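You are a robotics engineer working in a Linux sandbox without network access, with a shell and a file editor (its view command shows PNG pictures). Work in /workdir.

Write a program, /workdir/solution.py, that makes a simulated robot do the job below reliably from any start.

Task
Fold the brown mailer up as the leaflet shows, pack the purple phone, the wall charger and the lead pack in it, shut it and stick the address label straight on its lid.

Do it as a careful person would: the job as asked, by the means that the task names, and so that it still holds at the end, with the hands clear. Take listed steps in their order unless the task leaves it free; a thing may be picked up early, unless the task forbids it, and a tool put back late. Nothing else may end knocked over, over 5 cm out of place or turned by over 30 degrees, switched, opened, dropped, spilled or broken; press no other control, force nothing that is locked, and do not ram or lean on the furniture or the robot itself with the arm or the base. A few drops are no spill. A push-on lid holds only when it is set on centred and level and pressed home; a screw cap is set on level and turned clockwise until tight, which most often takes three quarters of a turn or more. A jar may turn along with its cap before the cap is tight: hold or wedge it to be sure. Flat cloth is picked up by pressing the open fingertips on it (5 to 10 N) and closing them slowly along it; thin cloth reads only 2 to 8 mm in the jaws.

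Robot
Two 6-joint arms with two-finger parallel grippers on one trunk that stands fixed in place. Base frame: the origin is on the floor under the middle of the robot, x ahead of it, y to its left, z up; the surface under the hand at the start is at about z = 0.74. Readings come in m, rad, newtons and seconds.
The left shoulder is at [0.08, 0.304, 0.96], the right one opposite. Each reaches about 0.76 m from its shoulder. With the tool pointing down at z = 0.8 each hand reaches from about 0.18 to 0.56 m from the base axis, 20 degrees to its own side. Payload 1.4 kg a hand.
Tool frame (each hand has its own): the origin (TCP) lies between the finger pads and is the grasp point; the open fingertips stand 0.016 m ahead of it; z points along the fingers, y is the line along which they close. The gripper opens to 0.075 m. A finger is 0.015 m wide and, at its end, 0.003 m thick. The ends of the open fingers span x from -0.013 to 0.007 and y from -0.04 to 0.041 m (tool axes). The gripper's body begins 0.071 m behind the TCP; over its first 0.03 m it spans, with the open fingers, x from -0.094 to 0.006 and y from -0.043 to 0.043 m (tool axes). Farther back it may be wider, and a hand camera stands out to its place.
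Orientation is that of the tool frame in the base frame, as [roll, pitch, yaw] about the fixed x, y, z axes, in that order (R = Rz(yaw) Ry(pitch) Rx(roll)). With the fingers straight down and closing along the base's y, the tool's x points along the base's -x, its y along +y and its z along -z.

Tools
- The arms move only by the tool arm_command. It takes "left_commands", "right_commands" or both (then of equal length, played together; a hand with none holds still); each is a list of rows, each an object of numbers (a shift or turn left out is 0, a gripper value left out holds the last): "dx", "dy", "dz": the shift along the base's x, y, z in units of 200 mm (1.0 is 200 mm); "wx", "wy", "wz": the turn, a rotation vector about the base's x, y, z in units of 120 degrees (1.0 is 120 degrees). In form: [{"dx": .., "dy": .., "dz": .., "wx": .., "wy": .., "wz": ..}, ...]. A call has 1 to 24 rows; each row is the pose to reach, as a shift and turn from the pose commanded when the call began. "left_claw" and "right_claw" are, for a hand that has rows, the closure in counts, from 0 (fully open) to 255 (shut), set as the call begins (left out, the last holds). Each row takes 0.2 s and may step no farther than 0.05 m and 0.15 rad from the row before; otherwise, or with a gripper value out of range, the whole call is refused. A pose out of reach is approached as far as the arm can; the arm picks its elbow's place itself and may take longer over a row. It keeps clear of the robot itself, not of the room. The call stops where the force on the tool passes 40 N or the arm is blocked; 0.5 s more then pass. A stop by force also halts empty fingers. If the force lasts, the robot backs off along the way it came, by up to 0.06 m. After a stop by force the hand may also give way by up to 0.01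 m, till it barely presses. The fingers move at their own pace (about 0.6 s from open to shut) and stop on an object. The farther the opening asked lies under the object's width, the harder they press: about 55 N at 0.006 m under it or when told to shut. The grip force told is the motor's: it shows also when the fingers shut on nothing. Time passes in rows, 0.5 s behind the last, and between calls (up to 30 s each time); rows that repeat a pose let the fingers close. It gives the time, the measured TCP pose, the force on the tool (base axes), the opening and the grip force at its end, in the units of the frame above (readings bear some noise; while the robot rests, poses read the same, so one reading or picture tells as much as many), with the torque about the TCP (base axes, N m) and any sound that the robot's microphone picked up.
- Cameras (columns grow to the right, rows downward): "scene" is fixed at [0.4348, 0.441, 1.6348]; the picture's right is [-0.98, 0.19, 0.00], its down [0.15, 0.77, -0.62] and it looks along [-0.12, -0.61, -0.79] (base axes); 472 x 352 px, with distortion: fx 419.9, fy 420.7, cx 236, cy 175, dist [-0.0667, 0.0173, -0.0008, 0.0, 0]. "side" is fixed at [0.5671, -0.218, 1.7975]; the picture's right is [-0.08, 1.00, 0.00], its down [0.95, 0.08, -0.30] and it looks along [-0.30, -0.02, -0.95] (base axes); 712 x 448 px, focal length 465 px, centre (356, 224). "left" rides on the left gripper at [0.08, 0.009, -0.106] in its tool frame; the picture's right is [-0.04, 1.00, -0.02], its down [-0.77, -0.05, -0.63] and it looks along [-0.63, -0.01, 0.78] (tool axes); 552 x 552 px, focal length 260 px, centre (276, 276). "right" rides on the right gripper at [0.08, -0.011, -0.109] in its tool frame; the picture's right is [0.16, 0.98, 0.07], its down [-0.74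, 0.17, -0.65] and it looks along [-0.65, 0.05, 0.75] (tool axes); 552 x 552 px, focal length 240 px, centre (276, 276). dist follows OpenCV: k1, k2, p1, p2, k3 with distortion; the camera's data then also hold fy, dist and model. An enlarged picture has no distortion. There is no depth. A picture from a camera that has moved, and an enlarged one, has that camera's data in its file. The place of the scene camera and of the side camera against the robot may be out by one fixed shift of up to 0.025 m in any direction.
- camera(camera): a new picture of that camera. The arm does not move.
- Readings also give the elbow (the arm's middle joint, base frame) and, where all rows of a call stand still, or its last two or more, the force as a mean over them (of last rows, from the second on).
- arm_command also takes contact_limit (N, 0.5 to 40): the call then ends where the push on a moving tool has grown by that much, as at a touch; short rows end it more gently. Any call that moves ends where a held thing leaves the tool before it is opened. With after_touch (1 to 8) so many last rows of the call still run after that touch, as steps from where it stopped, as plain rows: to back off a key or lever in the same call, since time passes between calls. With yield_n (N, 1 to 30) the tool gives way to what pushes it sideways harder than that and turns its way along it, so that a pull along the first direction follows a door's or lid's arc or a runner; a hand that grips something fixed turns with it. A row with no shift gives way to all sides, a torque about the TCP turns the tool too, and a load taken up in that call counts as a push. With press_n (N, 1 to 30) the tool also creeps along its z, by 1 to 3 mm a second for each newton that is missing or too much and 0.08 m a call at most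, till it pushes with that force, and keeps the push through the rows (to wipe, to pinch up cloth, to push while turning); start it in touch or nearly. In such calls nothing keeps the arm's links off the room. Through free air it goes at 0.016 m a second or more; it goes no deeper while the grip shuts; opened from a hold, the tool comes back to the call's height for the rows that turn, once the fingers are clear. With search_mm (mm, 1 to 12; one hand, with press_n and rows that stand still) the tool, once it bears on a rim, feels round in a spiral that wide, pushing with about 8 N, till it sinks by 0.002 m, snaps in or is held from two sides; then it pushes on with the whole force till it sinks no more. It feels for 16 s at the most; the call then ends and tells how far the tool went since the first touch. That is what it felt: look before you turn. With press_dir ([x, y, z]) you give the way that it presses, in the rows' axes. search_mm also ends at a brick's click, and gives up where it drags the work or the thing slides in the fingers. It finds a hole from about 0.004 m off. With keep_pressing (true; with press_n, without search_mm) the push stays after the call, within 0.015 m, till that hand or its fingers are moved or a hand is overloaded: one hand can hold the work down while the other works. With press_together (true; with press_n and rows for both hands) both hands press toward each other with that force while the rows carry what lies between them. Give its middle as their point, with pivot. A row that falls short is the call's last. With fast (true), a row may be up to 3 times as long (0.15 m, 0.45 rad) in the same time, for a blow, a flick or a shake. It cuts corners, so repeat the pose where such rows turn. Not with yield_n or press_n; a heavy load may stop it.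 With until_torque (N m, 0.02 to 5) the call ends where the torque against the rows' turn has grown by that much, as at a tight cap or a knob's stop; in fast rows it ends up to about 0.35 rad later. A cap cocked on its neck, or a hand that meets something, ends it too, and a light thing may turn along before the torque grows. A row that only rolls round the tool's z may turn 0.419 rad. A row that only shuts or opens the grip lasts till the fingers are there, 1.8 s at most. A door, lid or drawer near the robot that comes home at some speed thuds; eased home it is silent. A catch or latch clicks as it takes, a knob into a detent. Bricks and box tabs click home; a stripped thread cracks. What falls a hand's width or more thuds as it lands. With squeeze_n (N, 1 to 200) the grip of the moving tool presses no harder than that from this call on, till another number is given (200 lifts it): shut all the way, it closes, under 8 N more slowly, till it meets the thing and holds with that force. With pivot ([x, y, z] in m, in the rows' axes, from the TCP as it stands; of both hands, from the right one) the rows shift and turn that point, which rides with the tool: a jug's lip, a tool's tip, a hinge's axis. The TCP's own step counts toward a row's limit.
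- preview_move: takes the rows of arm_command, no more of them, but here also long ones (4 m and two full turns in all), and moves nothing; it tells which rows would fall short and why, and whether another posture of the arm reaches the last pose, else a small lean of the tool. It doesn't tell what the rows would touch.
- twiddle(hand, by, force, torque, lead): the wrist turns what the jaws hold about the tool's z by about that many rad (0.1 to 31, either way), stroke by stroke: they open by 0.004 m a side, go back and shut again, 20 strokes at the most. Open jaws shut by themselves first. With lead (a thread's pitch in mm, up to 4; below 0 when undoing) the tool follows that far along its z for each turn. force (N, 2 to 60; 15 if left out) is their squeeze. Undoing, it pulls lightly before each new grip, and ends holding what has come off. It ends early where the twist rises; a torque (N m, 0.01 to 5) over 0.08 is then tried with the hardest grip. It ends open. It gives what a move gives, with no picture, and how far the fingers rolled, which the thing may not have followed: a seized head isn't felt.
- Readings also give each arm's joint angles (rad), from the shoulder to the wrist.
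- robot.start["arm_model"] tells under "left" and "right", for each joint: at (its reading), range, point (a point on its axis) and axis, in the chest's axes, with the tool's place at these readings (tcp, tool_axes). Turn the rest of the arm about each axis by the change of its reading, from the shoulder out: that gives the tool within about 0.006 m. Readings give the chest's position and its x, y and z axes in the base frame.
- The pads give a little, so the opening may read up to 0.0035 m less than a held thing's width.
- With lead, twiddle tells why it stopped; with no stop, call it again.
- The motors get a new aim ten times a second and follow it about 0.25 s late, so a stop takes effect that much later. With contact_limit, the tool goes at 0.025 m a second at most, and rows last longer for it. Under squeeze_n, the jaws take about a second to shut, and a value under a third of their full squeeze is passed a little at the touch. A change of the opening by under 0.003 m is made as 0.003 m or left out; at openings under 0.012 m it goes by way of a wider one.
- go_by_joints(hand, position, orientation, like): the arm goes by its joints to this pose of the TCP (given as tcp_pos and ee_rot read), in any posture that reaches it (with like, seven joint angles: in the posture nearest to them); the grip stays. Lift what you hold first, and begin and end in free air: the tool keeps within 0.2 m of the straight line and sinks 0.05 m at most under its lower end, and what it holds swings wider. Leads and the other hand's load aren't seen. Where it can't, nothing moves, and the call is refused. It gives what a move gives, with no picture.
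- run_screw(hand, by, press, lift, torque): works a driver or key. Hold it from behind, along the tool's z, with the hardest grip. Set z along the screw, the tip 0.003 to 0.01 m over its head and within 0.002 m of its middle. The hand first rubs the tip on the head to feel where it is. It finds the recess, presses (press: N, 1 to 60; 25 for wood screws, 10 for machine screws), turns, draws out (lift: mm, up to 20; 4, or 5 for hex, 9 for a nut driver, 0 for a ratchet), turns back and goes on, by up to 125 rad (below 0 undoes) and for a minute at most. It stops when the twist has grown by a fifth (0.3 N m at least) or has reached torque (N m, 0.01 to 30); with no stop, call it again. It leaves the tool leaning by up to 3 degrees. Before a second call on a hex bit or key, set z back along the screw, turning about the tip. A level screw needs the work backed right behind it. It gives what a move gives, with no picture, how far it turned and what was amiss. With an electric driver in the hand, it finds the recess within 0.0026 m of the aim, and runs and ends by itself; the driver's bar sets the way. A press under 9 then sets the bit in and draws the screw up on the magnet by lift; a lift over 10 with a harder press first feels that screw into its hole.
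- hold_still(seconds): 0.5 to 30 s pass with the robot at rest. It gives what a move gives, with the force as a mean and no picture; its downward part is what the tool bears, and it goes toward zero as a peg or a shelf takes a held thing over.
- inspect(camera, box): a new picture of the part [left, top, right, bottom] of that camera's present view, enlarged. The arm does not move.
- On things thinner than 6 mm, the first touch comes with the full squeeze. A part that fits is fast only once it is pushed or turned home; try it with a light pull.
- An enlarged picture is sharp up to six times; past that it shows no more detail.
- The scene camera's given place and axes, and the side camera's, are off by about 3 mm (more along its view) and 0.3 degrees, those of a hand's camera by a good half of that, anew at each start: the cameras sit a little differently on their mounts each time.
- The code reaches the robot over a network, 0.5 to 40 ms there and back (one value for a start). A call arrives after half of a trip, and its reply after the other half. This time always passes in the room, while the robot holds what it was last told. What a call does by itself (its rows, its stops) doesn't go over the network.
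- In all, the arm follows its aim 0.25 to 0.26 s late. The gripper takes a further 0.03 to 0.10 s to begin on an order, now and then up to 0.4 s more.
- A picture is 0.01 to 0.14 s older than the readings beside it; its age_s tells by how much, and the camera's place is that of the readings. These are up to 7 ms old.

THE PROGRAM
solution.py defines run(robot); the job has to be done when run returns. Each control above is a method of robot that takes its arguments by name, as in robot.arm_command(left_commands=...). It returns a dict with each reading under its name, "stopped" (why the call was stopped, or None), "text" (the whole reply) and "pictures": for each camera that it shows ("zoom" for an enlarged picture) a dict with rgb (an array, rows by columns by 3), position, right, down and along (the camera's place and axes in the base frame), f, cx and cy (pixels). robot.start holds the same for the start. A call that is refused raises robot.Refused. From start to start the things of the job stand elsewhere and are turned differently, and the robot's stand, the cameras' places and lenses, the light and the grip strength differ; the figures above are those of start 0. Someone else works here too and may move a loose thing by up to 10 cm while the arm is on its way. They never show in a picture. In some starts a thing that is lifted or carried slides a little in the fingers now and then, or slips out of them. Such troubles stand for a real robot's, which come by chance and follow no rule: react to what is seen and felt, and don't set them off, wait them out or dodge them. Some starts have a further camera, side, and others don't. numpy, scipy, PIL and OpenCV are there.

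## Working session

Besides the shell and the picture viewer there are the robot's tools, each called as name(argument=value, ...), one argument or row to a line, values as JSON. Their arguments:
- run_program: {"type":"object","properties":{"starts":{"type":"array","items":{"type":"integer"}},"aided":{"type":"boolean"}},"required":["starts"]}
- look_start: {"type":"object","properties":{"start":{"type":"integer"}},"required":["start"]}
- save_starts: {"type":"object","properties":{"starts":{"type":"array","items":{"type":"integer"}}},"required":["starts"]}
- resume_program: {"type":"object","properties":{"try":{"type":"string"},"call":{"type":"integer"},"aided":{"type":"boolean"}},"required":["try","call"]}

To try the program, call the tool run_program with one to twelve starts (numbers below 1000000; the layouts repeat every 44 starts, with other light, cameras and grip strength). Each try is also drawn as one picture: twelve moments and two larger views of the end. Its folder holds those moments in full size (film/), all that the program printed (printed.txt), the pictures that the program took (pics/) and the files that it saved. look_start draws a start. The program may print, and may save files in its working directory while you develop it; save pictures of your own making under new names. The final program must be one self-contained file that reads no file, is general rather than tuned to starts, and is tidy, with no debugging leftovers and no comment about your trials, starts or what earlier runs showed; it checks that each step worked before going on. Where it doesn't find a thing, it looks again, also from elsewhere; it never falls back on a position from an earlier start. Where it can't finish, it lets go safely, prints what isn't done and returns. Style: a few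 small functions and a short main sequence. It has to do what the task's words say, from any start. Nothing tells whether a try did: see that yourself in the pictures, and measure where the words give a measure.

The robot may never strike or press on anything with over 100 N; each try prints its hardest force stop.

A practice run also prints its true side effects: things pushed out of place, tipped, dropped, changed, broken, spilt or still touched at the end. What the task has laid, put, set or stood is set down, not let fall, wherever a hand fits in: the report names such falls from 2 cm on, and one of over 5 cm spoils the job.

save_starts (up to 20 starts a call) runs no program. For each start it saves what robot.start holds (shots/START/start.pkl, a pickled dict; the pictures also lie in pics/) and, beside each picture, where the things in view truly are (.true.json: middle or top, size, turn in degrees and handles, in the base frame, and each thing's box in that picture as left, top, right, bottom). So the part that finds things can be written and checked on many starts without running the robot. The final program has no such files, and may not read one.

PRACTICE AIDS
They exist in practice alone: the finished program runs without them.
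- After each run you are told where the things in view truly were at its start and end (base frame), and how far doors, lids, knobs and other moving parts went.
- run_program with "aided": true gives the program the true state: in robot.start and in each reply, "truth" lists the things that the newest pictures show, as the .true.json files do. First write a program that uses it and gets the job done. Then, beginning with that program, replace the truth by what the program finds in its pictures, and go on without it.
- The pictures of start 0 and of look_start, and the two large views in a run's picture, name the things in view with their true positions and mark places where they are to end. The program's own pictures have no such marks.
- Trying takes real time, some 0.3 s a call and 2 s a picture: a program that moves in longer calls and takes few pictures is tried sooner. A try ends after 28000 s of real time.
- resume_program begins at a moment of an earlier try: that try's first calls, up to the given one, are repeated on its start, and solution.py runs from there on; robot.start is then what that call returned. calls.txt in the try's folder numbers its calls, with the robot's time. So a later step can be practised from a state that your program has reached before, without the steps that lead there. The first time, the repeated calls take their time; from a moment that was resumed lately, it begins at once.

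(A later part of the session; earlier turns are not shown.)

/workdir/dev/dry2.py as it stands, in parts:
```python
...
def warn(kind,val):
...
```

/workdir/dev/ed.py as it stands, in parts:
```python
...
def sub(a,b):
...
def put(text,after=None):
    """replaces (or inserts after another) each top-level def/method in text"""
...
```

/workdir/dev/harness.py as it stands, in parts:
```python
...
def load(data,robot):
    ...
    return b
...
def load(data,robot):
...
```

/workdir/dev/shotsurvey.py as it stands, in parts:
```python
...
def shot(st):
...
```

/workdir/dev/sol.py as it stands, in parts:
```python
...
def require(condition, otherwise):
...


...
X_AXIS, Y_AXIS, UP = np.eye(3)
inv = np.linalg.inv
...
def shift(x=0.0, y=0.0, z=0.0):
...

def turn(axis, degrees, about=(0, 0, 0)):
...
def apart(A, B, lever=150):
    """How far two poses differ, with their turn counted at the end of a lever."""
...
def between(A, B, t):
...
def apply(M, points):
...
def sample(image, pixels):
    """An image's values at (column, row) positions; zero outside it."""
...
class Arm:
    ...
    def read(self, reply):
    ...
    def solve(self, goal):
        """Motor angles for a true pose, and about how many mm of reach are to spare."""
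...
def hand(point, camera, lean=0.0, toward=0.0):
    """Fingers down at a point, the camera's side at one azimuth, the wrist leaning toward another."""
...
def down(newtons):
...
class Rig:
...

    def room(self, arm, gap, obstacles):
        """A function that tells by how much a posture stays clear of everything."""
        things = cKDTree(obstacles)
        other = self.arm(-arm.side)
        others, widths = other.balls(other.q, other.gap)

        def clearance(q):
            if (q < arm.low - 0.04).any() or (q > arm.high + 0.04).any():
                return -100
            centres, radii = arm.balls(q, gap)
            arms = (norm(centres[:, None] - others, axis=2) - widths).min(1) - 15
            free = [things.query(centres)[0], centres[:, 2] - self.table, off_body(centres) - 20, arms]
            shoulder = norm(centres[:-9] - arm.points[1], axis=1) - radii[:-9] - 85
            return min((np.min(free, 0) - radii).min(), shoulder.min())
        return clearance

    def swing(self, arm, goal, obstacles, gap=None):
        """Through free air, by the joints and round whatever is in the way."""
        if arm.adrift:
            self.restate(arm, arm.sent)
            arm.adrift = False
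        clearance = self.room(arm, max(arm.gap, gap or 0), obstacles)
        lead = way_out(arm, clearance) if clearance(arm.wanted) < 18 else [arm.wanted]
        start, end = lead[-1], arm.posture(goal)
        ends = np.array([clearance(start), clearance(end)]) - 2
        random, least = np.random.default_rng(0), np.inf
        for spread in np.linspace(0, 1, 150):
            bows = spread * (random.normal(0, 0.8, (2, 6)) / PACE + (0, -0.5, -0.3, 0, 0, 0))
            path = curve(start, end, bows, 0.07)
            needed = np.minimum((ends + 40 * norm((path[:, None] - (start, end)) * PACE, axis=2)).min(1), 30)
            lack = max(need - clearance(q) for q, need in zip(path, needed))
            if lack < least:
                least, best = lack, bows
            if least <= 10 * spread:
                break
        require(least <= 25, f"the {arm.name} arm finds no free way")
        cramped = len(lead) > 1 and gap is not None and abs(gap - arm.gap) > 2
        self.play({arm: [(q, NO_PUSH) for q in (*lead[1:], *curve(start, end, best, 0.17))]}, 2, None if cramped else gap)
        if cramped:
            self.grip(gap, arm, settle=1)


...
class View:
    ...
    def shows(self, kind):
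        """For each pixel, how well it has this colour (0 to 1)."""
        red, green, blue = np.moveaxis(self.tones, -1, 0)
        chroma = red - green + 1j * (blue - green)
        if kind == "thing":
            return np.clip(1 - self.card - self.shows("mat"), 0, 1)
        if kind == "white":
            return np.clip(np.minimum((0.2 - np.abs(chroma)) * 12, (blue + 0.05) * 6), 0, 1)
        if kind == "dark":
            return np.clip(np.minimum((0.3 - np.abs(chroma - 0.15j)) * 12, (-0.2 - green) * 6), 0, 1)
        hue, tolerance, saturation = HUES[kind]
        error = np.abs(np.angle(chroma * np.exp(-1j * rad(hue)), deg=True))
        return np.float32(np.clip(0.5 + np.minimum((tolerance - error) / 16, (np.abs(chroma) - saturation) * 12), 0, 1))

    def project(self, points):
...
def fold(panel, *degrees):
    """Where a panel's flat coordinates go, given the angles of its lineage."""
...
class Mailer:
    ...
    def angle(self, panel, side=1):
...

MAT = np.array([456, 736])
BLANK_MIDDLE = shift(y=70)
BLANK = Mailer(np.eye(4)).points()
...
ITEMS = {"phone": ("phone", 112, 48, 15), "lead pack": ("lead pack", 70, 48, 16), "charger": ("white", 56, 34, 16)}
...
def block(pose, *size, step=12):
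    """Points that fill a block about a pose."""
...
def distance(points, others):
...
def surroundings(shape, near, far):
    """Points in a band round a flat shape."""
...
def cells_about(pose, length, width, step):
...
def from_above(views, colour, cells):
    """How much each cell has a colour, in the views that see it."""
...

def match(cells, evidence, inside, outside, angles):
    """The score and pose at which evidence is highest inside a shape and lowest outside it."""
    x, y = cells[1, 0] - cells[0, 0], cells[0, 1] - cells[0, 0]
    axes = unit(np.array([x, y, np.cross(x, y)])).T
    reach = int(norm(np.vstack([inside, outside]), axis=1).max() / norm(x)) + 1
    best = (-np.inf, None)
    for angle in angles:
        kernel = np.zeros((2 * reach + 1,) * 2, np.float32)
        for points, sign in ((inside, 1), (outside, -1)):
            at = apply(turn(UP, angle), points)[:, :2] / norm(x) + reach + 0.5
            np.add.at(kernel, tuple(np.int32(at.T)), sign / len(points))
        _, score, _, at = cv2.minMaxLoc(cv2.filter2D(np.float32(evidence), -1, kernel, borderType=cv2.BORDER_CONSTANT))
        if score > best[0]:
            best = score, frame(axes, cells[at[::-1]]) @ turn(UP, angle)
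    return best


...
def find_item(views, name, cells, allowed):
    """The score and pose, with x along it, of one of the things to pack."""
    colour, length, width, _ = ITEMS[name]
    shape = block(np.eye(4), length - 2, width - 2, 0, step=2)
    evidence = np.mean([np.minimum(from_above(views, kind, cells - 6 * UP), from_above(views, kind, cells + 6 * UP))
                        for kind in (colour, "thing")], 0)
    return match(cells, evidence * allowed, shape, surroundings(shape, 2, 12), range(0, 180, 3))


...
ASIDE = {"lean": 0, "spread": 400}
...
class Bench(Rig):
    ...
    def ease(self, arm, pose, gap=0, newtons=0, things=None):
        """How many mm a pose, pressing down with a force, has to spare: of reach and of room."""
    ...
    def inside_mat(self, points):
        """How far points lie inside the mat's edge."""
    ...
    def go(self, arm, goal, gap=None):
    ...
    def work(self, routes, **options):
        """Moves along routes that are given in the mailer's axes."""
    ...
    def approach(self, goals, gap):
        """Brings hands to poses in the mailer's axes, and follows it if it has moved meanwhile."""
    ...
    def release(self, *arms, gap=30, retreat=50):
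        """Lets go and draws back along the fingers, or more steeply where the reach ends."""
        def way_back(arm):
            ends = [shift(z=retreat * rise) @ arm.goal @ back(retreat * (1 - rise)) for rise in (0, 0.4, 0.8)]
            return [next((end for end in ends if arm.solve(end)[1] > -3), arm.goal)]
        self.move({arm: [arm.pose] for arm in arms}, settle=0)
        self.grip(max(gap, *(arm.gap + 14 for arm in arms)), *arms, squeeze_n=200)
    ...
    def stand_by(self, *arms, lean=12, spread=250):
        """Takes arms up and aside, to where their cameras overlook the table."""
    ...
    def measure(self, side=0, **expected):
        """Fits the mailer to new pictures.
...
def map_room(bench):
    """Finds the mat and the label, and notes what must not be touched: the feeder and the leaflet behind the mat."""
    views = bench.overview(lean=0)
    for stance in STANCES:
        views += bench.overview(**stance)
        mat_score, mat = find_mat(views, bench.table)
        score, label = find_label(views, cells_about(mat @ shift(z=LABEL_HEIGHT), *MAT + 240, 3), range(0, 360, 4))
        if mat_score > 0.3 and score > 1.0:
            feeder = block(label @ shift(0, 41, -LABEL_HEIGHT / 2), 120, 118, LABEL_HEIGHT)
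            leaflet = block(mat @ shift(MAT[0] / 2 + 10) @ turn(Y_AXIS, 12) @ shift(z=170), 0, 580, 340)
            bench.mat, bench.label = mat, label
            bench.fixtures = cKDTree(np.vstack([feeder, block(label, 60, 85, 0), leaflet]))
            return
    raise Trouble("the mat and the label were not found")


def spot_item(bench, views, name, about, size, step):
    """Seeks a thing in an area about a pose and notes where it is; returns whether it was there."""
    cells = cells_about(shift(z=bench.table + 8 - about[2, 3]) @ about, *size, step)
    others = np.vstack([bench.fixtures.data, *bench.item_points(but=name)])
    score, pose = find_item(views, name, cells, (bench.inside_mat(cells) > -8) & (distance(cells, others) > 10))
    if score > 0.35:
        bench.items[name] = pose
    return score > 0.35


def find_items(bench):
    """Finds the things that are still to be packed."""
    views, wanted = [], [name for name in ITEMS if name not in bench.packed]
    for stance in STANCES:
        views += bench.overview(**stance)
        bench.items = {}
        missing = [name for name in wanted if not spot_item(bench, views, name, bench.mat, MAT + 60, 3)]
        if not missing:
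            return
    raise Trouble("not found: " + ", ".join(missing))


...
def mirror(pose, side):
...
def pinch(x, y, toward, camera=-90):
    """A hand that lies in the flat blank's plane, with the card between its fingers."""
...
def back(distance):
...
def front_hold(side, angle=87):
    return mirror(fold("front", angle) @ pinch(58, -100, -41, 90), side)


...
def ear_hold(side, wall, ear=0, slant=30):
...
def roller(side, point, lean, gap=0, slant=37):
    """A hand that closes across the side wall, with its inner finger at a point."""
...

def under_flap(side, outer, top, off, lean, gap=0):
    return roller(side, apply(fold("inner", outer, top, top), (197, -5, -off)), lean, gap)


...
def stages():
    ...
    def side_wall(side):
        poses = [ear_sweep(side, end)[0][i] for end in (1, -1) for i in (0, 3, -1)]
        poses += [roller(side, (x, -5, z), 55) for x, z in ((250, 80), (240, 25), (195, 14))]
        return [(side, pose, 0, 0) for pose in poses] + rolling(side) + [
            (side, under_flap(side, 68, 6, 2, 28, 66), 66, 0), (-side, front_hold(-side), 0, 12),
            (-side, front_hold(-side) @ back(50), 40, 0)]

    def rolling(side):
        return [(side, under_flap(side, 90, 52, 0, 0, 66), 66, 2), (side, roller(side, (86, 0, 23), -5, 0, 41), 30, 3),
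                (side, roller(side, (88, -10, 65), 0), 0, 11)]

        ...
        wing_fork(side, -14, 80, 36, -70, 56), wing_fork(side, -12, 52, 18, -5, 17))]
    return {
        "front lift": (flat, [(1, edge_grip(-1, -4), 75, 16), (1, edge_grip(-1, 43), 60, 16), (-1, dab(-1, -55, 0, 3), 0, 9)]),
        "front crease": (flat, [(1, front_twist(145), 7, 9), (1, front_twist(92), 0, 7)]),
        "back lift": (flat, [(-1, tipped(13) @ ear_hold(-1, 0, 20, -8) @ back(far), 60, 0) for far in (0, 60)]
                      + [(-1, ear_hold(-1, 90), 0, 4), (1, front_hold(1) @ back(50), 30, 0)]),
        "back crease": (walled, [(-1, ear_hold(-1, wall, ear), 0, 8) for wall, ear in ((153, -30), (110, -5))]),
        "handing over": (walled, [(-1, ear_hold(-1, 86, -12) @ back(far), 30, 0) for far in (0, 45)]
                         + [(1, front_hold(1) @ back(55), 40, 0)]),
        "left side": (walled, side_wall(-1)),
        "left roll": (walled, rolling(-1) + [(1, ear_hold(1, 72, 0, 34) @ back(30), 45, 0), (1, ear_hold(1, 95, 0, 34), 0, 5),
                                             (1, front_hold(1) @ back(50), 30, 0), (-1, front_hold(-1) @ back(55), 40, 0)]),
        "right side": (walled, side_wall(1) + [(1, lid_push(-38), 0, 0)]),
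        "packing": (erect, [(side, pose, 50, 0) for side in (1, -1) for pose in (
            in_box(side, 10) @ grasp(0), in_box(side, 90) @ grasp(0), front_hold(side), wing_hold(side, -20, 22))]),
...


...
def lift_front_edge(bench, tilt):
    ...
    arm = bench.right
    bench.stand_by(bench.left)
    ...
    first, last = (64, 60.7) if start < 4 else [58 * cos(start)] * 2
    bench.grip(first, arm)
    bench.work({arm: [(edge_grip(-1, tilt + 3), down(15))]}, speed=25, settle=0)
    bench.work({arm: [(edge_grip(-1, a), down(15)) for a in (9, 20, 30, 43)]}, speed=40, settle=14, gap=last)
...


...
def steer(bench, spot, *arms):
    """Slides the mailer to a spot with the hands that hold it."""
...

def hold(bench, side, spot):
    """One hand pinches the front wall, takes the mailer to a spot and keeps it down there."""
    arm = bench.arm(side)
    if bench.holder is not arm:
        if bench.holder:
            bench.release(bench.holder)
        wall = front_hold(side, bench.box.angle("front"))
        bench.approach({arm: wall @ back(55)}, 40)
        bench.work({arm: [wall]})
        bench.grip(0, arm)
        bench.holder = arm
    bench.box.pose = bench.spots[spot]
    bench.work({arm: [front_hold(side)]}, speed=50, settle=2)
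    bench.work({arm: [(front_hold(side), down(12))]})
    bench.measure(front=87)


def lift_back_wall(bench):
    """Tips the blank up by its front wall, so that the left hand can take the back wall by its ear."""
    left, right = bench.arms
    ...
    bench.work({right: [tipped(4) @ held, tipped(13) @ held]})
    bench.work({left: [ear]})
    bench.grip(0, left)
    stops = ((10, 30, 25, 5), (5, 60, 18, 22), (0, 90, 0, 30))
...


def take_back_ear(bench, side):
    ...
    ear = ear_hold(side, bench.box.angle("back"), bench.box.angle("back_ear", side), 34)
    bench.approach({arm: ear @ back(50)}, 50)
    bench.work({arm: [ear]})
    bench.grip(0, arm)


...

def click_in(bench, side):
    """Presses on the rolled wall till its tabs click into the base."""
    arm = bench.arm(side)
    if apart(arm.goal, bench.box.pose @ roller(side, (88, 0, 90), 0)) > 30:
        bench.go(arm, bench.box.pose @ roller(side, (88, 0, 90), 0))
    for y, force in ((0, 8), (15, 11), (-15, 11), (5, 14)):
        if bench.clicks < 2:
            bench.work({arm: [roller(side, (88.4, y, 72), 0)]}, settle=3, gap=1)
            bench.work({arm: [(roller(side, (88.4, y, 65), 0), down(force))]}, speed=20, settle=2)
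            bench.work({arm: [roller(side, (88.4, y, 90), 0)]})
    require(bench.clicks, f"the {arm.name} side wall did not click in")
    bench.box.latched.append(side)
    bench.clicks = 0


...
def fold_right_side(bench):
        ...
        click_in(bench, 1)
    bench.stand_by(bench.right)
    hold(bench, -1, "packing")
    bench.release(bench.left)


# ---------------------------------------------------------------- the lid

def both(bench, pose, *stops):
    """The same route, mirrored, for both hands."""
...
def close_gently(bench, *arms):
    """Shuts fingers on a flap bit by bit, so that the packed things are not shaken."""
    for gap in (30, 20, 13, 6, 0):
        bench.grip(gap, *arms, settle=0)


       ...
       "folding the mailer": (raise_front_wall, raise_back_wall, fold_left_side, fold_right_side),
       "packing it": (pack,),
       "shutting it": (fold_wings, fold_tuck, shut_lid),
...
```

View /tmp/m.png

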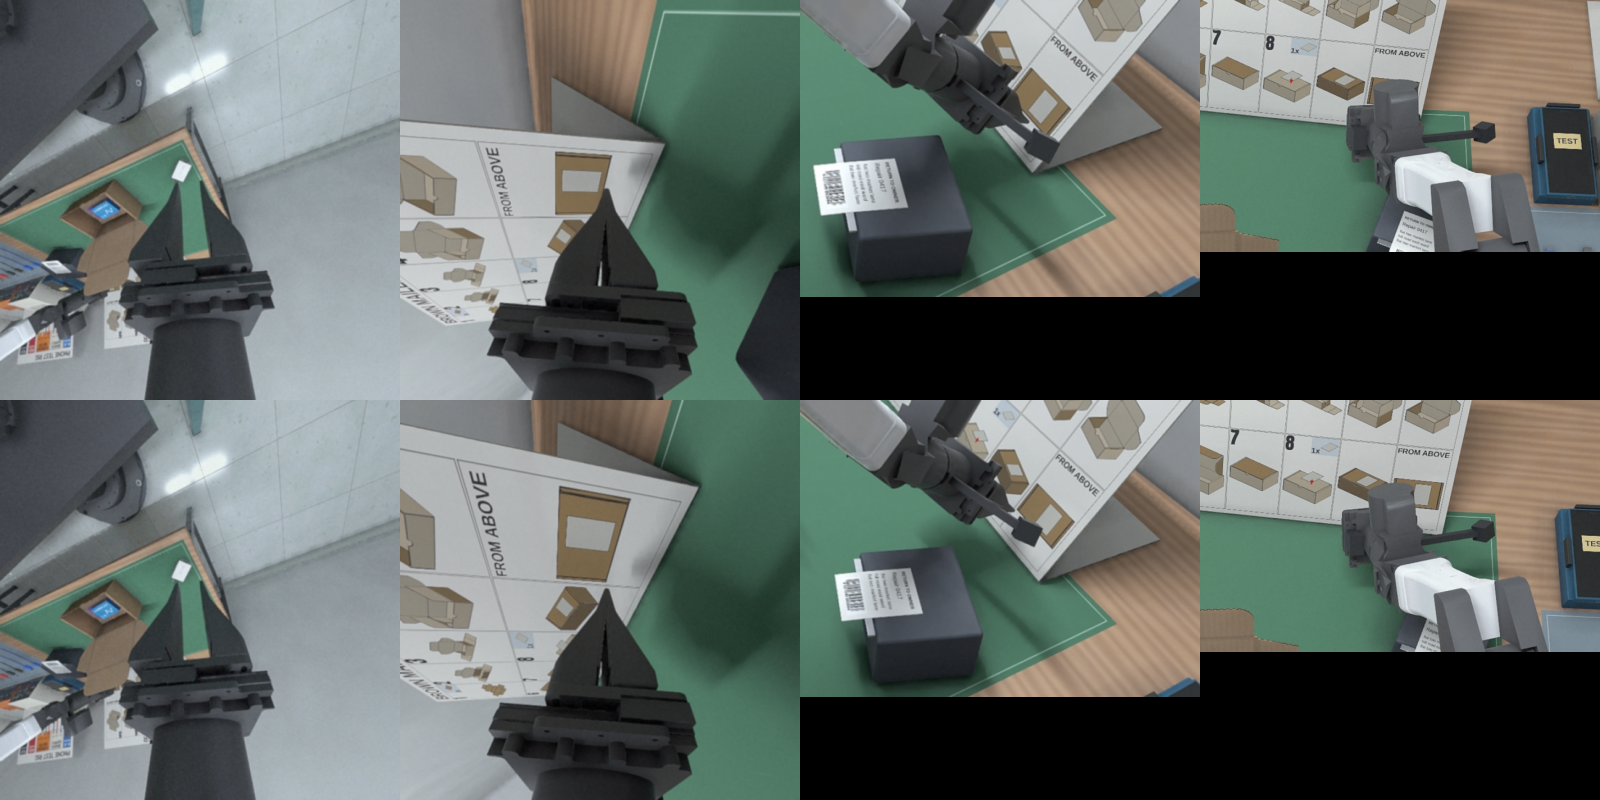

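```bash
cd /workdir && cat dev/shotsurvey.py | head -40; cat dev/fake.py | head -70; ./py - <<'E'
import pickle,json,glob
m=pickle.load(open('/workdir/dev/mats.pkl','rb'));print(type(m),len(m),list(m.items())[0] if isinstance(m,dict) else m[0])
names=set()
for f in glob.glob('/workdir/shots/*/pics/*.true.json'):
    d=json.load(open(f));d=d if isinstance(d,list) else d.get('things',d)
    names|={t['name'] for t in d}
print([n for n in names if 'mailer' not in n])
E
```

```text
from sol import *
import util,pickle,sys
np.set_printoptions(precision=0,suppress=True,linewidth=200)
def shot(st):
    class Rb:
        start=util.start(st)
        def inspect(s,camera,box):
            p=dict(s.start['pictures'][camera])
            if p.get('dist') is not None:
                K=lambda fy:np.array([[p['f'],0,p['cx']-.5],[0,fy,p['cy']-.5],[0,0,1]]);p['rgb']=cv2.undistort(p['rgb'],K(p['fy']),np.array(p['dist']),None,K(p['f']))
            return dict(s.start,pictures={'zoom':p})
    b=Bench(Rb());T=util.truth(st);P=lambda n:shift(*np.array(T[n]['centre'])*1e3)@turn(UP,T[n]['yaw'])
    B=shift(z=-.8)@P('brown mailer');C=b.cameras;b.box=Mailer(B);b.table=B[2,3]
    for n in list(C.first):
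        e=sight_blank(C,n,B)
        if e is None:C.trusted.remove(n)
        elif n in C.fixed:C.fixes[n]=inv(C.pose(n))@shift(*(B[:3,3]-(C.pose(n)@inv(e))[:3,3]))@C.pose(n)
        else:C.fixes[n]=inv(C.pose(n))@B@e
    return b,C.views(None),P
if __name__=='__main__':
  out={};S=[];old=pickle.load(open('/workdir/dev/mats.pkl','rb'))
  if old[0].shape!=(4,4):print(np.median([sorted(cv2.minAreaRect(np.float32(m))[1]) for m in old.values()],0))
  for st in range(44):
    b,V,P=shot(st);o='';b.overview=lambda **k:list(V)
    import sol;m=sol.match;sc=[];sol.match=lambda *a:[r:=m(*a),sc.append(r[0])][0]
    try:map_room(b);find_items(b)
    except Trouble as e:o+=str(e)
    sol.match=m;S.append((sc+[0]*5)[:5])
    for n,t,d in(('phone','purple phone',90),('lead pack','lead pack',0),('charger','wall charger',0),('label','address label',0)):
        f=b.label if n=='label' else b.items.get(n)
        if f is not None:
            e=np.r_[apply(inv(P(t)),f[:3,3])[:2],(yaw(f)-yaw(P(t))-d+90)%180-90]
            if (np.abs(e)>(14,7,8)).any():o+=f' {n}:{e}'
    if o:print(st,o,np.array(sc)*100)
    out[st]=find_mat(V,b.table)[1]
  print(np.percentile(S,[0,10,50],axis=0)*100);pickle.dump(out,open('/workdir/dev/mats.pkl','wb'))
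# fake robot for smoke tests of harness + perception plumbing: start pictures only, arms follow commands exactly
import sys,os;sys.path[:0]=['/workdir/dev','/workdir']
from sol import *
import util
class Fake:
    Refused=RuntimeError
    def __init__(s,st):
        s.start=util.start(st);s.start['truth']=list(util.truth(st).values());s.now=dict(s.start,stopped=None,text='t:');s.now.pop('pictures');s.A={n:Arm(s.start,n) for n in('left','right')};s.seat={n:inv(a.tcp)@told_pose(s.start['pictures'][n]) for n,a in s.A.items()}
    def arm_command(s,**o):
        for n,a in s.A.items():
            if n+'_commands' in o:
                r=o[n+'_commands'][-1];M=a.tcp=frame(rot(np.array([r[k] for k in('wx','wy','wz')])*rad(120))@a.tcp[:3,:3],a.tcp[:3,3]+200*np.array([r[k] for k in('dx','dy','dz')]))
                s.now[n+'_tcp_pos']=M[:3,3]/1e3;s.now[n+'_ee_rot']=Rotation.from_matrix(M[:3,:3]).as_euler('xyz')
        s.now['t']+=1;return dict(s.now)
    def inspect(s,camera,box):
        p=dict(util.start(1)['pictures'][camera]);T=util.truth(1)['brown mailer'];B=shift(*np.array(T['centre'])*1e3)@turn(UP,T['yaw'])
        if camera in s.A:
            M=s.A[camera].tcp@s.seat[camera];p.update(position=M[:3,3]/1e3,right=M[:3,0],down=M[:3,1],along=M[:3,2]);im=np.full_like(p['rgb'],(50,100,70))
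            for n,sd in PARTS:
                o=np.array(OUTLINES[n]);o=np.vstack([o,o[::-1]*(-1,1)]) if n in SPINE else o*(sd,1);X=apply(inv(M)@B,np.insert(o,2,0,1))
                cv2.fillPoly(im,[np.int32(((p['cx']-.5,p['cy']-.5)+p['f']*X[:,:2]/np.maximum(X[:,2:],5))*16)],(180,150,115),cv2.LINE_AA,4)
            p['rgb']=im
        return dict(pictures={'zoom':p},text='',truth=s.start['truth'])
if __name__=='__main__':
    os.makedirs('/tmp/f_start1',exist_ok=True);os.chdir('/tmp/f_start1');import solution;solution.run(Fake(1))
<class 'dict'> 44 (0, array([[ 8.19152044e-01,  5.73576436e-01,  0.00000000e+00,
         2.85000000e+02],
       [-5.73576436e-01,  8.19152044e-01,  0.00000000e+00,
        -2.45000000e+02],
       [ 0.00000000e+00,  0.00000000e+00,  1.00000000e+00,
         7.40200000e+02],
       [ 0.00000000e+00,  0.00000000e+00,  0.00000000e+00,
         1.00000000e+00]]))
['blue lead', 'lead pack', 'red banana plug', 'purple phone', 'address label', 'label feeder', 'black banana plug', 'wall charger', 'black lead', 'blue usb plug', 'blue phone plug']
```

```bash
cd /workdir && cat > dev/matview.py <<'E'
from shotsurvey import *
mats=pickle.load(open('/workdir/dev/mats.pkl','rb'));ims=[];X=[]
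for st in range(44):
    b,V,P=shot(st);M=mats[st]
    X.append([apply(inv(M),block(P(t)@turn(UP,d),*ITEMS[n][1:]))[:,0].max() for n,t,d in(('phone','purple phone',90),('lead pack','lead pack',0),('charger','wall charger',0))]+[apply(inv(M)@b.box.pose,BLANK)[:,0].max()])
    cells=cells_about(M@shift(210),160,900,2.5)
    v=V[b.cameras.trusted.index('scene')] if 'scene' in b.cameras.trusted else V[-1]
    im=np.uint8(np.clip(sample(v.rgb,v.project(cells))-8,0,255))[:,:,::-1].copy();im[int((228-130)/2.5),::4]=(0,0,255);ims.append(im[::-1,::-1])
print(np.percentile(X,[50,90,100],axis=0))
cv2.imwrite('/tmp/m.png',np.vstack([np.hstack(ims[i:i+4]) for i in range(0,44,4)]))
E
./py dev/matview.py
```

```text
[[-49. 102.  66. 171.]
 [184. 192. 186. 224.]
 [239. 257. 232. 254.]]
```

View /tmp/m.png

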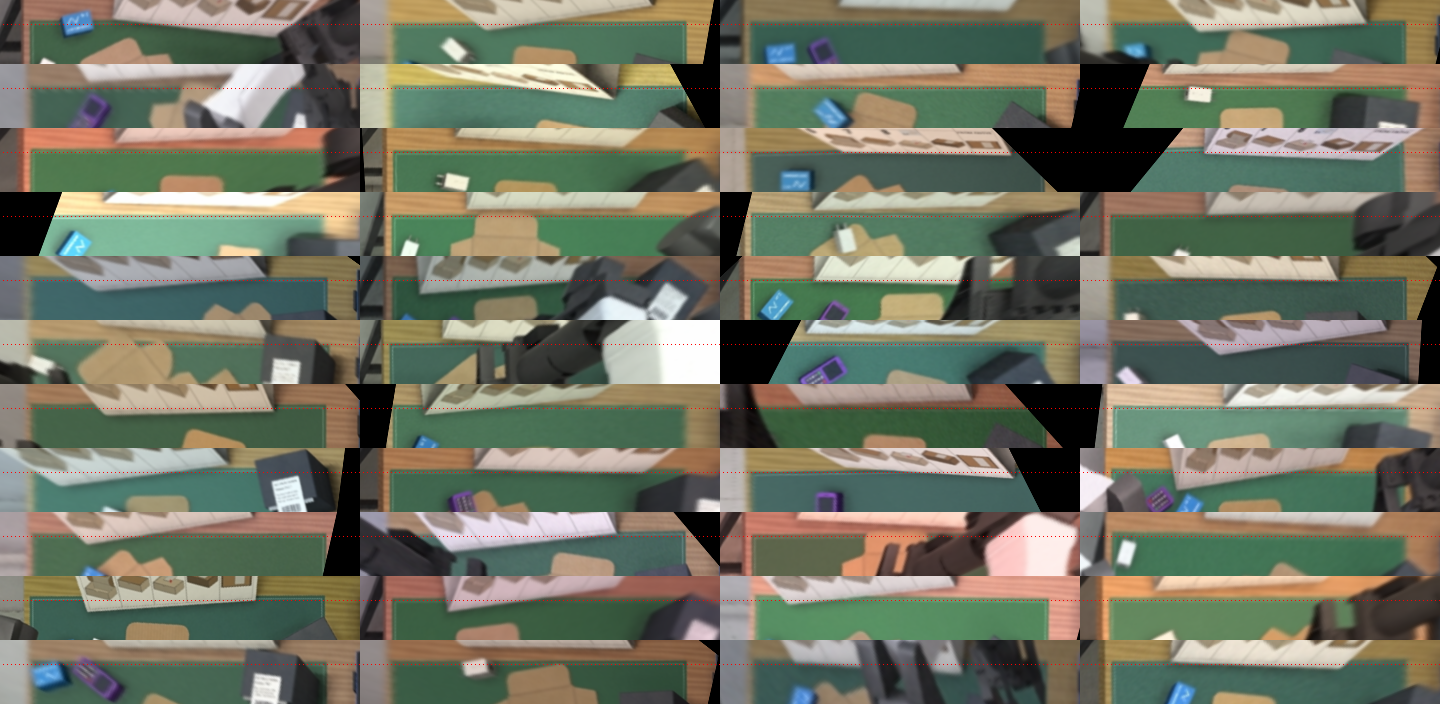

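```bash
cd /workdir && ./py - <<'E'
from ed import *
put('''def find_leaflet(views, mat):
    """The pose of the leaflet's foot, which stands about on the mat's far edge."""
    cells = cells_about(mat @ shift(MAT[0] / 2), 240, 900, 2.5)
    margin, before = (block(shift(x), 8, LEAFLET[0], 0, step=2) for x in (6, -6))
    return match(cells, from_above(views, "pale", cells), margin, before, np.arange(-12, 12, 0.5))[1]
''','find_mat')
sub("MAT = np.array([456, 736])","MAT, LEAFLET = np.array([456, 736]), (420, 320)")
sub('''        if kind == "white":
            return np.clip(np.minimum((0.2 - np.abs(chroma)) * 12, (blue + 0.05) * 6), 0, 1)
''','''        if kind in ("white", "pale"):
            return np.clip(np.minimum((0.2 - np.abs(chroma)) * 12, (blue + (0.05 if kind == "white" else 0.7)) * 6), 0, 1)
''')
E
./build; cat > dev/matview.py <<'E'
from shotsurvey import *
import sol
mats=pickle.load(open('/workdir/dev/mats.pkl','rb'));ims=[];X=[];m=sol.match;sol.match=lambda *a:[r:=m(*a),X.append(r[0])][0]
for st in range(44):
    b,V,P=shot(st);M=mats[st];L=find_leaflet(V,M)
    cells=cells_about(M@shift(210),160,900,2.5)
    v=V[b.cameras.trusted.index('scene')] if 'scene' in b.cameras.trusted else V[-1]
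    im=np.uint8(np.clip(sample(v.rgb,v.project(cells))-8,0,255))[:,:,::-1].copy()
    for p in (apply(inv(M)@L,block(np.eye(4),0,420,0,step=15))[:,:2]-(130,-450))/2.5:cv2.circle(im,(int(p[1]),int(p[0])),1,(0,0,255),-1)
    ims.append(im[::-1,::-1])
print(np.array(X)*100)
cv2.imwrite('/tmp/m.png',np.vstack([np.hstack(ims[i:i+4]) for i in range(0,44,4)]))
E
./py dev/matview.py
```

```text
[92. 92. 87. 88. 81. 86. 90. 89. 89. 85. 88. 88. 80. 83. 91. 90. 88. 89. 91. 91. 84. 87. 85. 89. 93. 87. 91. 83. 86. 91. 91. 93. 86. 90. 90. 83. 89. 87. 84. 92. 82. 88. 78. 90.]
```

View /tmp/m.png

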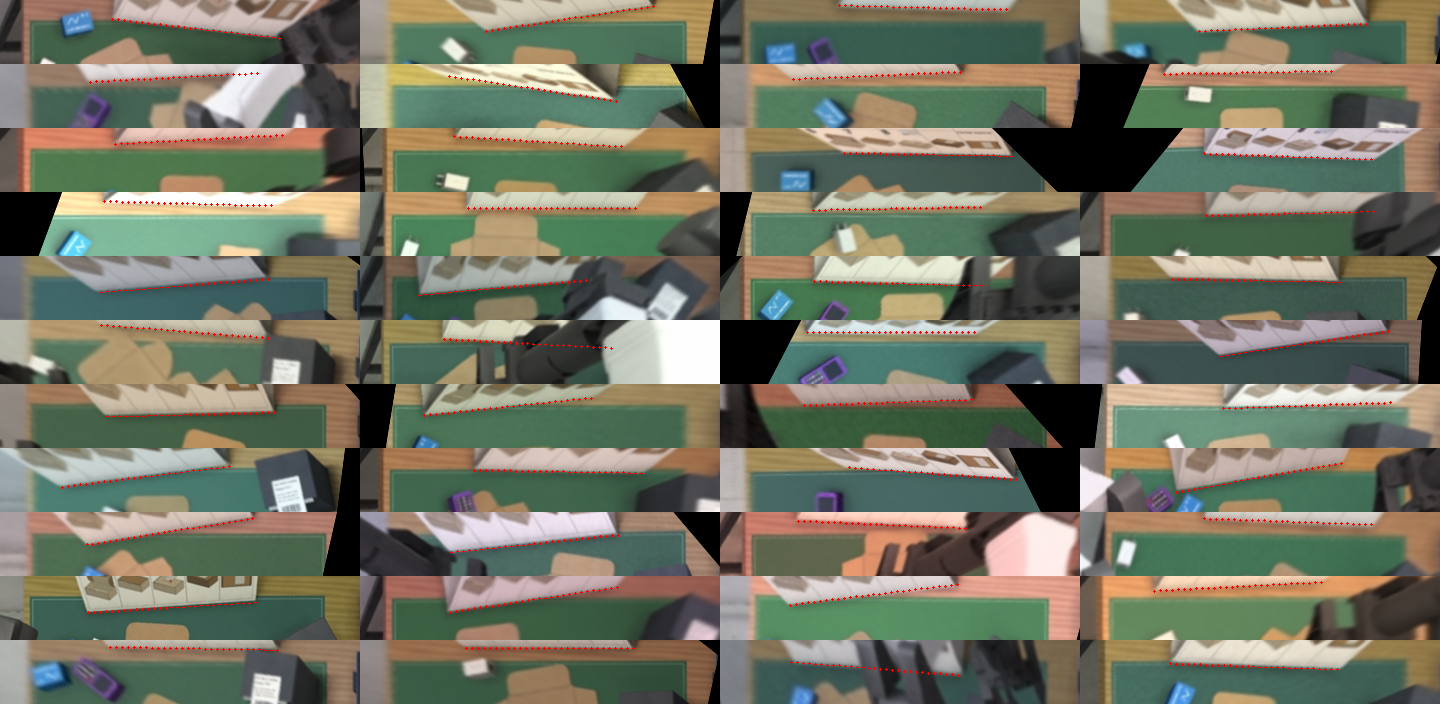

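```bash
cd /workdir && grep -hE '/(hold9|take_back_5|lift_back_9|close_gent3) ' runs/{095,097,101}*/log.txt | grep -oE ' g[0-3]/[0-9]+' | cut -d/ -f1 | sort | uniq -c; ./py - <<'E'
from ed import *
sub('''def match(cells, evidence, inside, outside, angles):''','''def match(cells, evidence, inside, outside, angles, allowed=True):''')
sub('''        _, score, _, at = cv2.minMaxLoc(cv2.filter2D(np.float32(evidence), -1, kernel, borderType=cv2.BORDER_CONSTANT))
''','''        scores = cv2.filter2D(np.float32(evidence), -1, kernel, borderType=cv2.BORDER_CONSTANT)
        _, score, _, at = cv2.minMaxLoc(scores * allowed)
''')
sub("match(cells, evidence * allowed, shape, surroundings(shape, 2, 12), range(0, 180, 3))","match(cells, evidence, shape, surroundings(shape, 2, 12), range(0, 180, 3), allowed)")
sub('''            leaflet = block(mat @ shift(MAT[0] / 2 + 10) @ turn(Y_AXIS, 12) @ shift(z=170), 0, 580, 340)
            bench.mat, bench.label = mat, label
            bench.fixtures = cKDTree(np.vstack([feeder, block(label, 60, 85, 0), leaflet]))
''','''            foot = find_leaflet(views, mat)
            leaflet = block(foot @ turn(Y_AXIS, 15) @ shift(z=LEAFLET[1] / 2), 0, *LEAFLET)
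            stand = block(foot @ shift(55), 110, LEAFLET[0] + 30, 0)
            bench.mat, bench.label = mat, label
            bench.fixtures = cKDTree(np.vstack([feeder, block(label, 60, 85, 0), leaflet, stand]))
''')
sub("(bench.inside_mat(cells) > -8) & (distance(cells, others) > 10))","(bench.inside_mat(cells) > -15) & (distance(cells, others) > 15))")
sub("bench.mat, MAT + 60, 3)]","bench.mat, MAT + 140, 3)]")
sub('''            return [next((end for end in ends if arm.solve(end)[1] > -3), arm.goal)]
''','''            return [max(ends + [arm.goal], key=lambda end: min(self.ease(arm, end, gap), 5) - 8 * (apart(end, arm.goal) < 1))]
''')
sub('''        if cramped:
            self.grip(gap, arm, settle=1)
''','''        require(apart(arm.pose, arm.goal) < 30, f"the {arm.name} arm is held up")
        if cramped:
            self.grip(gap, arm, settle=1)
''')
sub('''    def room(self, arm, gap, obstacles):''','''    def grip_card(self, *arms):
        self.grip(0, *arms)
        require(min(arm.gap for arm in arms) > 0.45, "the fingers missed the card")

    def room(self, arm, gap, obstacles):''')
sub("pinch(58, -100, -41, 90)","pinch(55, -101, -41, 90)")
sub('''    bench.grip(first, arm)
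''','''    for gap in sorted({64, first}, reverse=True):
        bench.grip(gap, arm)
''')
put('''def retrieve(bench, spot):
    """Brings back a mailer that has got out of place, by its front wall and with whichever hand reaches that best."""
    def merit(way):
        poses = [shift(z=z) @ between(bench.box.pose, bench.spots[spot], t) for t, z in ((0, 45), (0, 0), (0.5, 0), (1, 0))]
        return min(bench.ease(way[0], pose @ way[1], 40) for pose in poses)

    grips = [fold("front", bench.box.angle("front")) @ pinch(x, -100, toward, camera)
             for x, toward, camera in product((-30, 30), (-50, -70, -90, -110, -130), (-90, 90))]
    arm, grip = max(product(bench.arms, grips), key=merit)
    bench.stand_by(**ASIDE)
    bench.approach({arm: shift(z=45) @ grip}, 40)
    bench.work({arm: [grip]})
    bench.grip_card(arm)
    steer(bench, spot, arm)
    bench.release(arm)
    bench.stand_by(arm)
''','steer')
put('''def hold(bench, side, spot):
    """One hand pinches the front wall, takes the mailer to a spot and keeps it down there."""
    arm = bench.arm(side)
    if bench.holder is not arm:
        if bench.holder:
            bench.release(bench.holder)
        wall = front_hold(side, bench.box.angle("front"))
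        if min(bench.ease(arm, bench.box.pose @ pose, 40) for pose in (above(wall), wall)) < -2:
            retrieve(bench, spot)
        bench.approach({arm: above(wall)}, 40)
        bench.work({arm: [wall]})
        bench.grip_card(arm)
        bench.holder = arm
    bench.box.pose = bench.spots[spot]
    bench.work({arm: [front_hold(side)]}, speed=50, settle=2)
    bench.work({arm: [(front_hold(side), down(12))]})
    bench.measure(front=87)
    require(apart(bench.box.pose, bench.spots[spot]) < 45, "the mailer did not come along with the hand")
''')
put('''def above(pose):
    """Where a slanting hand starts from to pinch an upright wall."""
    return shift(z=30) @ pose @ back(40)
''','back')
sub('''    bench.work({left: [ear]})
    bench.grip(0, left)''','''    bench.work({left: [ear]})
    bench.grip_card(left)''')
sub('''    bench.approach({arm: ear @ back(50)}, 50)
    bench.work({arm: [ear]})
    bench.grip(0, arm)''','''    bench.approach({arm: above(ear)}, 50)
    bench.work({arm: [ear]})
    bench.grip_card(arm)''')
sub('''    for gap in (30, 20, 13, 6, 0):
        bench.grip(gap, *arms, settle=0)
''','''    for gap in (30, 20, 13, 6):
        bench.grip(gap, *arms, settle=0)
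    bench.grip_card(*arms)
''')
put('''def wall_press(side, y, height):
    """Shut fingers whose ends lie across the rolled wall's top."""
    return mirror(hand((88, y, height), 0, 8, -90), side)
''','under_flap')
put('''def click_in(bench, side):
    """Presses on the rolled wall till its tabs click into the base."""
    arm = bench.arm(side)
    for y, force in ((-10, 8), (0, 11), (-25, 11), (-10, 14)):
        if bench.clicks < 2:
            bench.go(arm, bench.box.pose @ wall_press(side, y, 90), 1)
            bench.work({arm: [wall_press(side, y, 70)]}, settle=3)
            bench.work({arm: [(wall_press(side, y, 64), down(force))]}, speed=20, settle=2)
            bench.work({arm: [wall_press(side, y, 90)]})
    require(bench.clicks, f"the {arm.name} side wall did not click in")
    bench.box.latched.append(side)
    bench.clicks = 0
''')
sub("(side, roller(side, (88, -10, 65), 0), 0, 11)]","(side, wall_press(side, -10, 64), 0, 11)]")
sub("(side, roller(side, (86, 0, 23), -5, 0, 41), 30, 3)","(side, roller(side, (89, 2, 25), -8, 0, 41), 30, 5)")
sub("(-side, front_hold(-side) @ back(50), 40, 0)","(-side, above(front_hold(-side)), 40, 0)")
sub("(1, front_hold(1) @ back(55), 40, 0)","(1, above(front_hold(1)), 40, 0)")
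sub("(1, ear_hold(1, 72, 0, 34) @ back(30), 45, 0)","(1, above(ear_hold(1, 72, 0, 34)), 50, 0), (1, ear_hold(1, 72, 0, 34) @ back(20), 50, 0)")
sub("(-1, front_hold(-1) @ back(55), 40, 0)","(-1, above(front_hold(-1)), 40, 0)")
sub('''    bench.stand_by(bench.right)
    hold(bench, -1, "packing")
    bench.release(bench.left)
''','''    bench.stand_by(bench.right)


def place_for_packing(bench):
    if bench.holder or apart(bench.box.pose, bench.spots["packing"]) > 40:
        hold(bench, -1, "packing")
        bench.release(bench.left)
''')
sub('"packing it": (pack,),','"packing it": (place_for_packing, pack, place_for_packing),')
E
./build; cat dev/dry2.py; ./py dev/shotsurvey.py
```

```text
      5  g0
     54  g1
     18  g2
# kinematic dry run of the built program: ./py dev/dry2.py "steps" starts...
from lay2 import *
import sol,harness,traceback,time,io,contextlib,os
from harness import where
os.chdir('/tmp');seen={};N=[0,0]
def raised(b):P=b.box.points();return P[P[:,2]>b.table+10]
def warn(kind,val):
    k=kind+' '+where().split('/')[-1]
    seen[k]=min(val,seen.get(k,999))
def play(self,paths,settle=1,gap=None,**o):
    for a in paths:
        if gap is not None:a.gap=48 if o.get('squeeze_n')==9 else gap
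    n=max(map(len,paths.values()));N[0]+=1;N[1]+=.2*(n+settle)+.5
    for i in sorted({*range(0,n,2),n-1}):
        for a,p in paths.items():
            a.command(*p[min(i,len(p)-1)]);a.q=a.wanted
        (c,r),(d,s)=[a.balls(a.q,a.gap) for a in self.arms];D=norm(c[:,None]-d,axis=2)-r[:,None]-s
        if D.min()<8:warn('HANDS',D.min())
        if min(D[-10:].min(),D[:,-10:].min())<20:warn('ARMS',min(D[-10:].min(),D[:,-10:].min()))
        for a in paths:
            c,r=a.balls(a.aim,a.gap);m=(off_body(c)-r).min()
            if m<16:warn('BEAM'+a.name[0],m)
            c,r=a.balls(a.q,a.gap);m=(self.fixtures.query(c)[0]-r).min()
            if m<2 and 'take_label' not in where():warn('FIX'+a.name[0],m)
            m=(c[:,2]-r-self.table)[20:38].min()
            if m<4:warn('TABLE'+a.name[0],m)
            if self.items and not any(w in where() for w in('carry','rake')):
                m=(distance(c,np.vstack(self.item_points()))-r).min()
                if m<2:warn('ITEM'+a.name[0],m)
            if self.box and any(w in where() for w in('carry','rake','take_label')) and len(raised(self)):
                m=(distance(c,raised(self))-r).min()
                if m<3:warn('BOX'+a.name[0],m)
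    for a in paths:a.aim=a.q
    self.clicks+='click_in' in where()
Rig.play=play;Mailer.track=lambda s,v,t,g:setattr(s,'angles',g[0]) or 1;Cameras.views=lambda *a:[];harness.keep=lambda *a,**k:0
def dry(st,text):
    l=layout(st);where_is=dict(l['items']);seen.clear();N[:]=0,0;ev=[]
    class Rb:start=util.start(st)
    b=Bench(Rb());b.st=st;b.needed=np.zeros((0,3));sol.find_mat=lambda *a:(1,l['mat']);sol.find_label=lambda *a:(2,l['label']);sol.locate_blank=lambda b:b.stand_by() or l['box']
    for a in b.arms:a.mount=shift(*a.points[0])@nudge(np.r_[0,0,0,0,-.012,0])@shift(*-a.points[0])
    sol.sight_blank=lambda C,n,B:inv(l['box'])@C.pose(n);sol.calibrate=lambda C,s,B:(B,np.zeros(len(s)))
    def spot(b,v,n,*a):b.items[n]=where_is[n]=b.items.get(n,where_is[n]);return True
    sol.spot_item=spot;sol.spot_label=lambda b,a,*x,**k:(2,a);sol.from_above=lambda *a:np.ones(1);Cameras.look=lambda *a:0
    def note(n):
        f=ORIG.setdefault(n,getattr(sol,n))
        def g(*a):
            r=f(*a);where_is.update(b.items);ev.append(n[0] if n!='carry' else a[2].name[0].upper());return r
        g.__code__=g.__code__.replace(co_firstlineno=f.__code__.co_firstlineno);setattr(sol,n,g)
    for n in('rake','carry','slide_along'):note(n)
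    for k,v in PATCH.items():setattr(sol,k,v)
    t=time.time();err=''
    try:
        for s in text.split(';'):
            name,*args=s.strip().split(' ',1);eval(f"{name}(b,{''.join(args)})",vars(sol),dict(b=b))
    except Trouble as e:
        f=[x for x in traceback.extract_tb(e.__traceback__) if x.lineno>harness.STEP0][-1];err=f'!{str(e)[:42]} @{f.name}{f.lineno-getattr(sol,f.name,fp).__code__.co_firstlineno}'
    except Exception:err=traceback.format_exc().replace('^','').replace('~','')[-250:]
    b.err=err;print(st,''.join(ev),'; '.join(f'{k} {v:.0f}' for k,v in sorted(seen.items(),key=lambda i:i[1])[:4]),err,flush=True);return b
def quick(b):
    f=f'/tmp/spots{b.st}.pkl';b.box=Mailer(layout(b.st)['box']);b.table=b.box.pose[2,3];map_room(b);find_items(b)
    if not os.path.exists(f) or os.path.getmtime(f)<os.path.getmtime('/workdir/src/8_planning.py'):plan_spots(b);pickle.dump(b.spots,open(f,'wb'))
    b.spots=pickle.load(open(f,'rb'))
sol.quick=quick;_fp=sol.free_places
def fp(b,n,needed):b.needed=needed;return _fp(b,n,needed)
sol.free_places=fp
ORIG={};PATCH={}
PREP='calibrate_on_blank;map_room;find_items;plan_spots'
ALL=PREP+';raise_front_wall;raise_back_wall;fold_left_side;fold_right_side;pack;fold_wings;fold_tuck;shut_lid;stick_label'
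if __name__=='__main__':
    text=sys.argv[1].replace('PREP',PREP).replace('ALL',ALL)
    from multiprocessing import Pool
    def one(st):b=dry(st,text);return b.err and draw(st,b.box,b.items,b.needed)
    with Pool(2) as p:sheet([i for i in p.map(one,[int(a) for a in sys.argv[2:]] or range(44),1) if len(i)] or [canvas()])
[[ 39. 151.  78.  46.  56.]
 [ 57. 158.  83.  49.  65.]
 [ 67. 180.  88.  55.  74.]]
```

```bash
cd /workdir && grep -E '/(hold9|take_back_5|lift_back_9|close_gent3) .* g0/' runs/{095,097,101}*/log.txt | cut -c6-150; cat dev/lay2.py | head -20; sed -i 's/if gap is not None:a.gap=48 if o.get(.squeeze_n.)==9 else gap/if gap is not None:a.gap=48 if o.get("squeeze_n")==9 else max(gap,1)/; s/;fold_right_side;pack;/;fold_right_side;place_for_packing;pack;/; s/sol.find_label=lambda/sol.find_leaflet=lambda *a:FEET[st%44];sol.find_label=lambda/; s/^ORIG={}/FEET=pickle.load(open("\/workdir\/dev\/feet.pkl","rb"));ORIG={}/' dev/dry2.py; ./py - <<'E'
from shotsurvey import *
mats=pickle.load(open('/workdir/dev/mats.pkl','rb'));F={}
for st in range(44):
    b,V,P=shot(st);F[st]=find_leaflet(V,mats[st])
pickle.dump(F,open('/workdir/dev/feet.pkl','wb'))
print(sorted((int(min(apply(f,[(0,-210,0),(0,210,0)])[:,0])),st) for st,f in F.items())[:8])
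E
```

```text
095_start62/log.txt:#512 fold_righ/hold9 [364 -33 -90] |l g0/37 f0 0 0 p-105 -63 45
101_start48/log.txt:#305 hold_back/take_back_5 |r g0/40 f-9 0 -1 p144 98 61
101_start61/log.txt:#413 fold_righ/hold9 |l g0/46 f0 0 0 p-105 -65 44
101_start61/log.txt:#476 fold_righ/hold9 [417 -5 -57] |l g0/46 f0 0 0 p-96 -59 44
101_start61/log.txt:#512 fold_righ/hold9 |l g0/46 f2 0 -2 p-103 -58 46
from sol import *
import util,pickle,sys
M=pickle.load(open('/workdir/dev/mats.pkl','rb'))
TN={'phone':('purple phone',90),'lead pack':('lead pack',0),'charger':('wall charger',0)}
def layout(st):
    T=util.truth(st);P=lambda n,d=0:shift(*np.array(T[n]['centre'])*1e3)@turn(UP,T[n]['yaw']+d)
    return dict(box=shift(z=-.8)@P('brown mailer'),mat=M[st%44],label=P('address label'),items={n:P(*a) for n,a in TN.items()},T=T)
K=.19;SZ=(150,235)
def canvas():return np.full(SZ+(3,),255,np.uint8)
def px(p):return np.int32(np.c_[(560-p[:,1])*K,(900-p[:,0])*K]*16)
def poly(im,p,c):cv2.fillPoly(im,[px(p)],c,cv2.LINE_AA,4)
def rect(P,a,b):return apply(P,np.array([(-1,-1,0),(1,-1,0),(1,1,0),(-1,1,0)])*(a/2,b/2,0))
def drawbox(im,box,c=(120,170,210)):
    for p,s in PARTS:
        o=np.array(OUTLINES[p]);o=np.vstack([o,o[::-1]*(-1,1)]) if p in SPINE else o
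        poly(im,apply(box.frame(p,s),np.insert(o,2,0,1)),c)
COL={'phone':(200,0,160),'lead pack':(0,160,0),'charger':(0,0,255)}
def draw(st,box=None,items=None,pts=np.zeros((0,3))):
    l=layout(st);im=canvas();poly(im,rect(l['mat'],*MAT),(225,235,225));[cv2.circle(im,tuple(p),20,(170,200,255),-1,8,4) for p in px(pts)];drawbox(im,box or Mailer(l['box']))
    poly(im,rect(l['label']@shift(0,41),120,118),(60,60,60));poly(im,rect(l['label'],60,85),(200,200,200))
[(301, 0), (558, 21), (563, 27), (590, 12), (594, 31), (595, 42), (597, 13), (604, 18)]
```

```bash
cd /workdir && ./py - <<'E'
s=open('/workdir/dev/dry2.py').read()
s=s.replace("            m=(c[:,2]-r-self.table)[20:38].min()\n","""            if self.mat is None:
                m=(distance(c,block(FEET[self.st%44]@turn(Y_AXIS,15)@shift(z=160),0,420,320,step=25))-r).min()
                if m<35:warn('LEAF'+a.name[0],m)
            m=(c[:,2]-r-self.table)[20:38].min()
""")
open('/workdir/dev/dry2.py','w').write(s)
E
time ./py dev/dry2.py ALL 0 21 27 4 11 17
```

```text
0 RLRRsRRRR LEAFr calibrate_8 7 
21 LRRRssRRRRR BEAMr hold15 13; BEAMr carry15 15 
4 LsLLLL  
27 RLRsRLR  
11 LLsRLLL BOXl carry15 2; BOXl carry20 2 
17 LLsLLL  
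real	2m19.337s
user	4m30.158s
sys	0m0.352s
```

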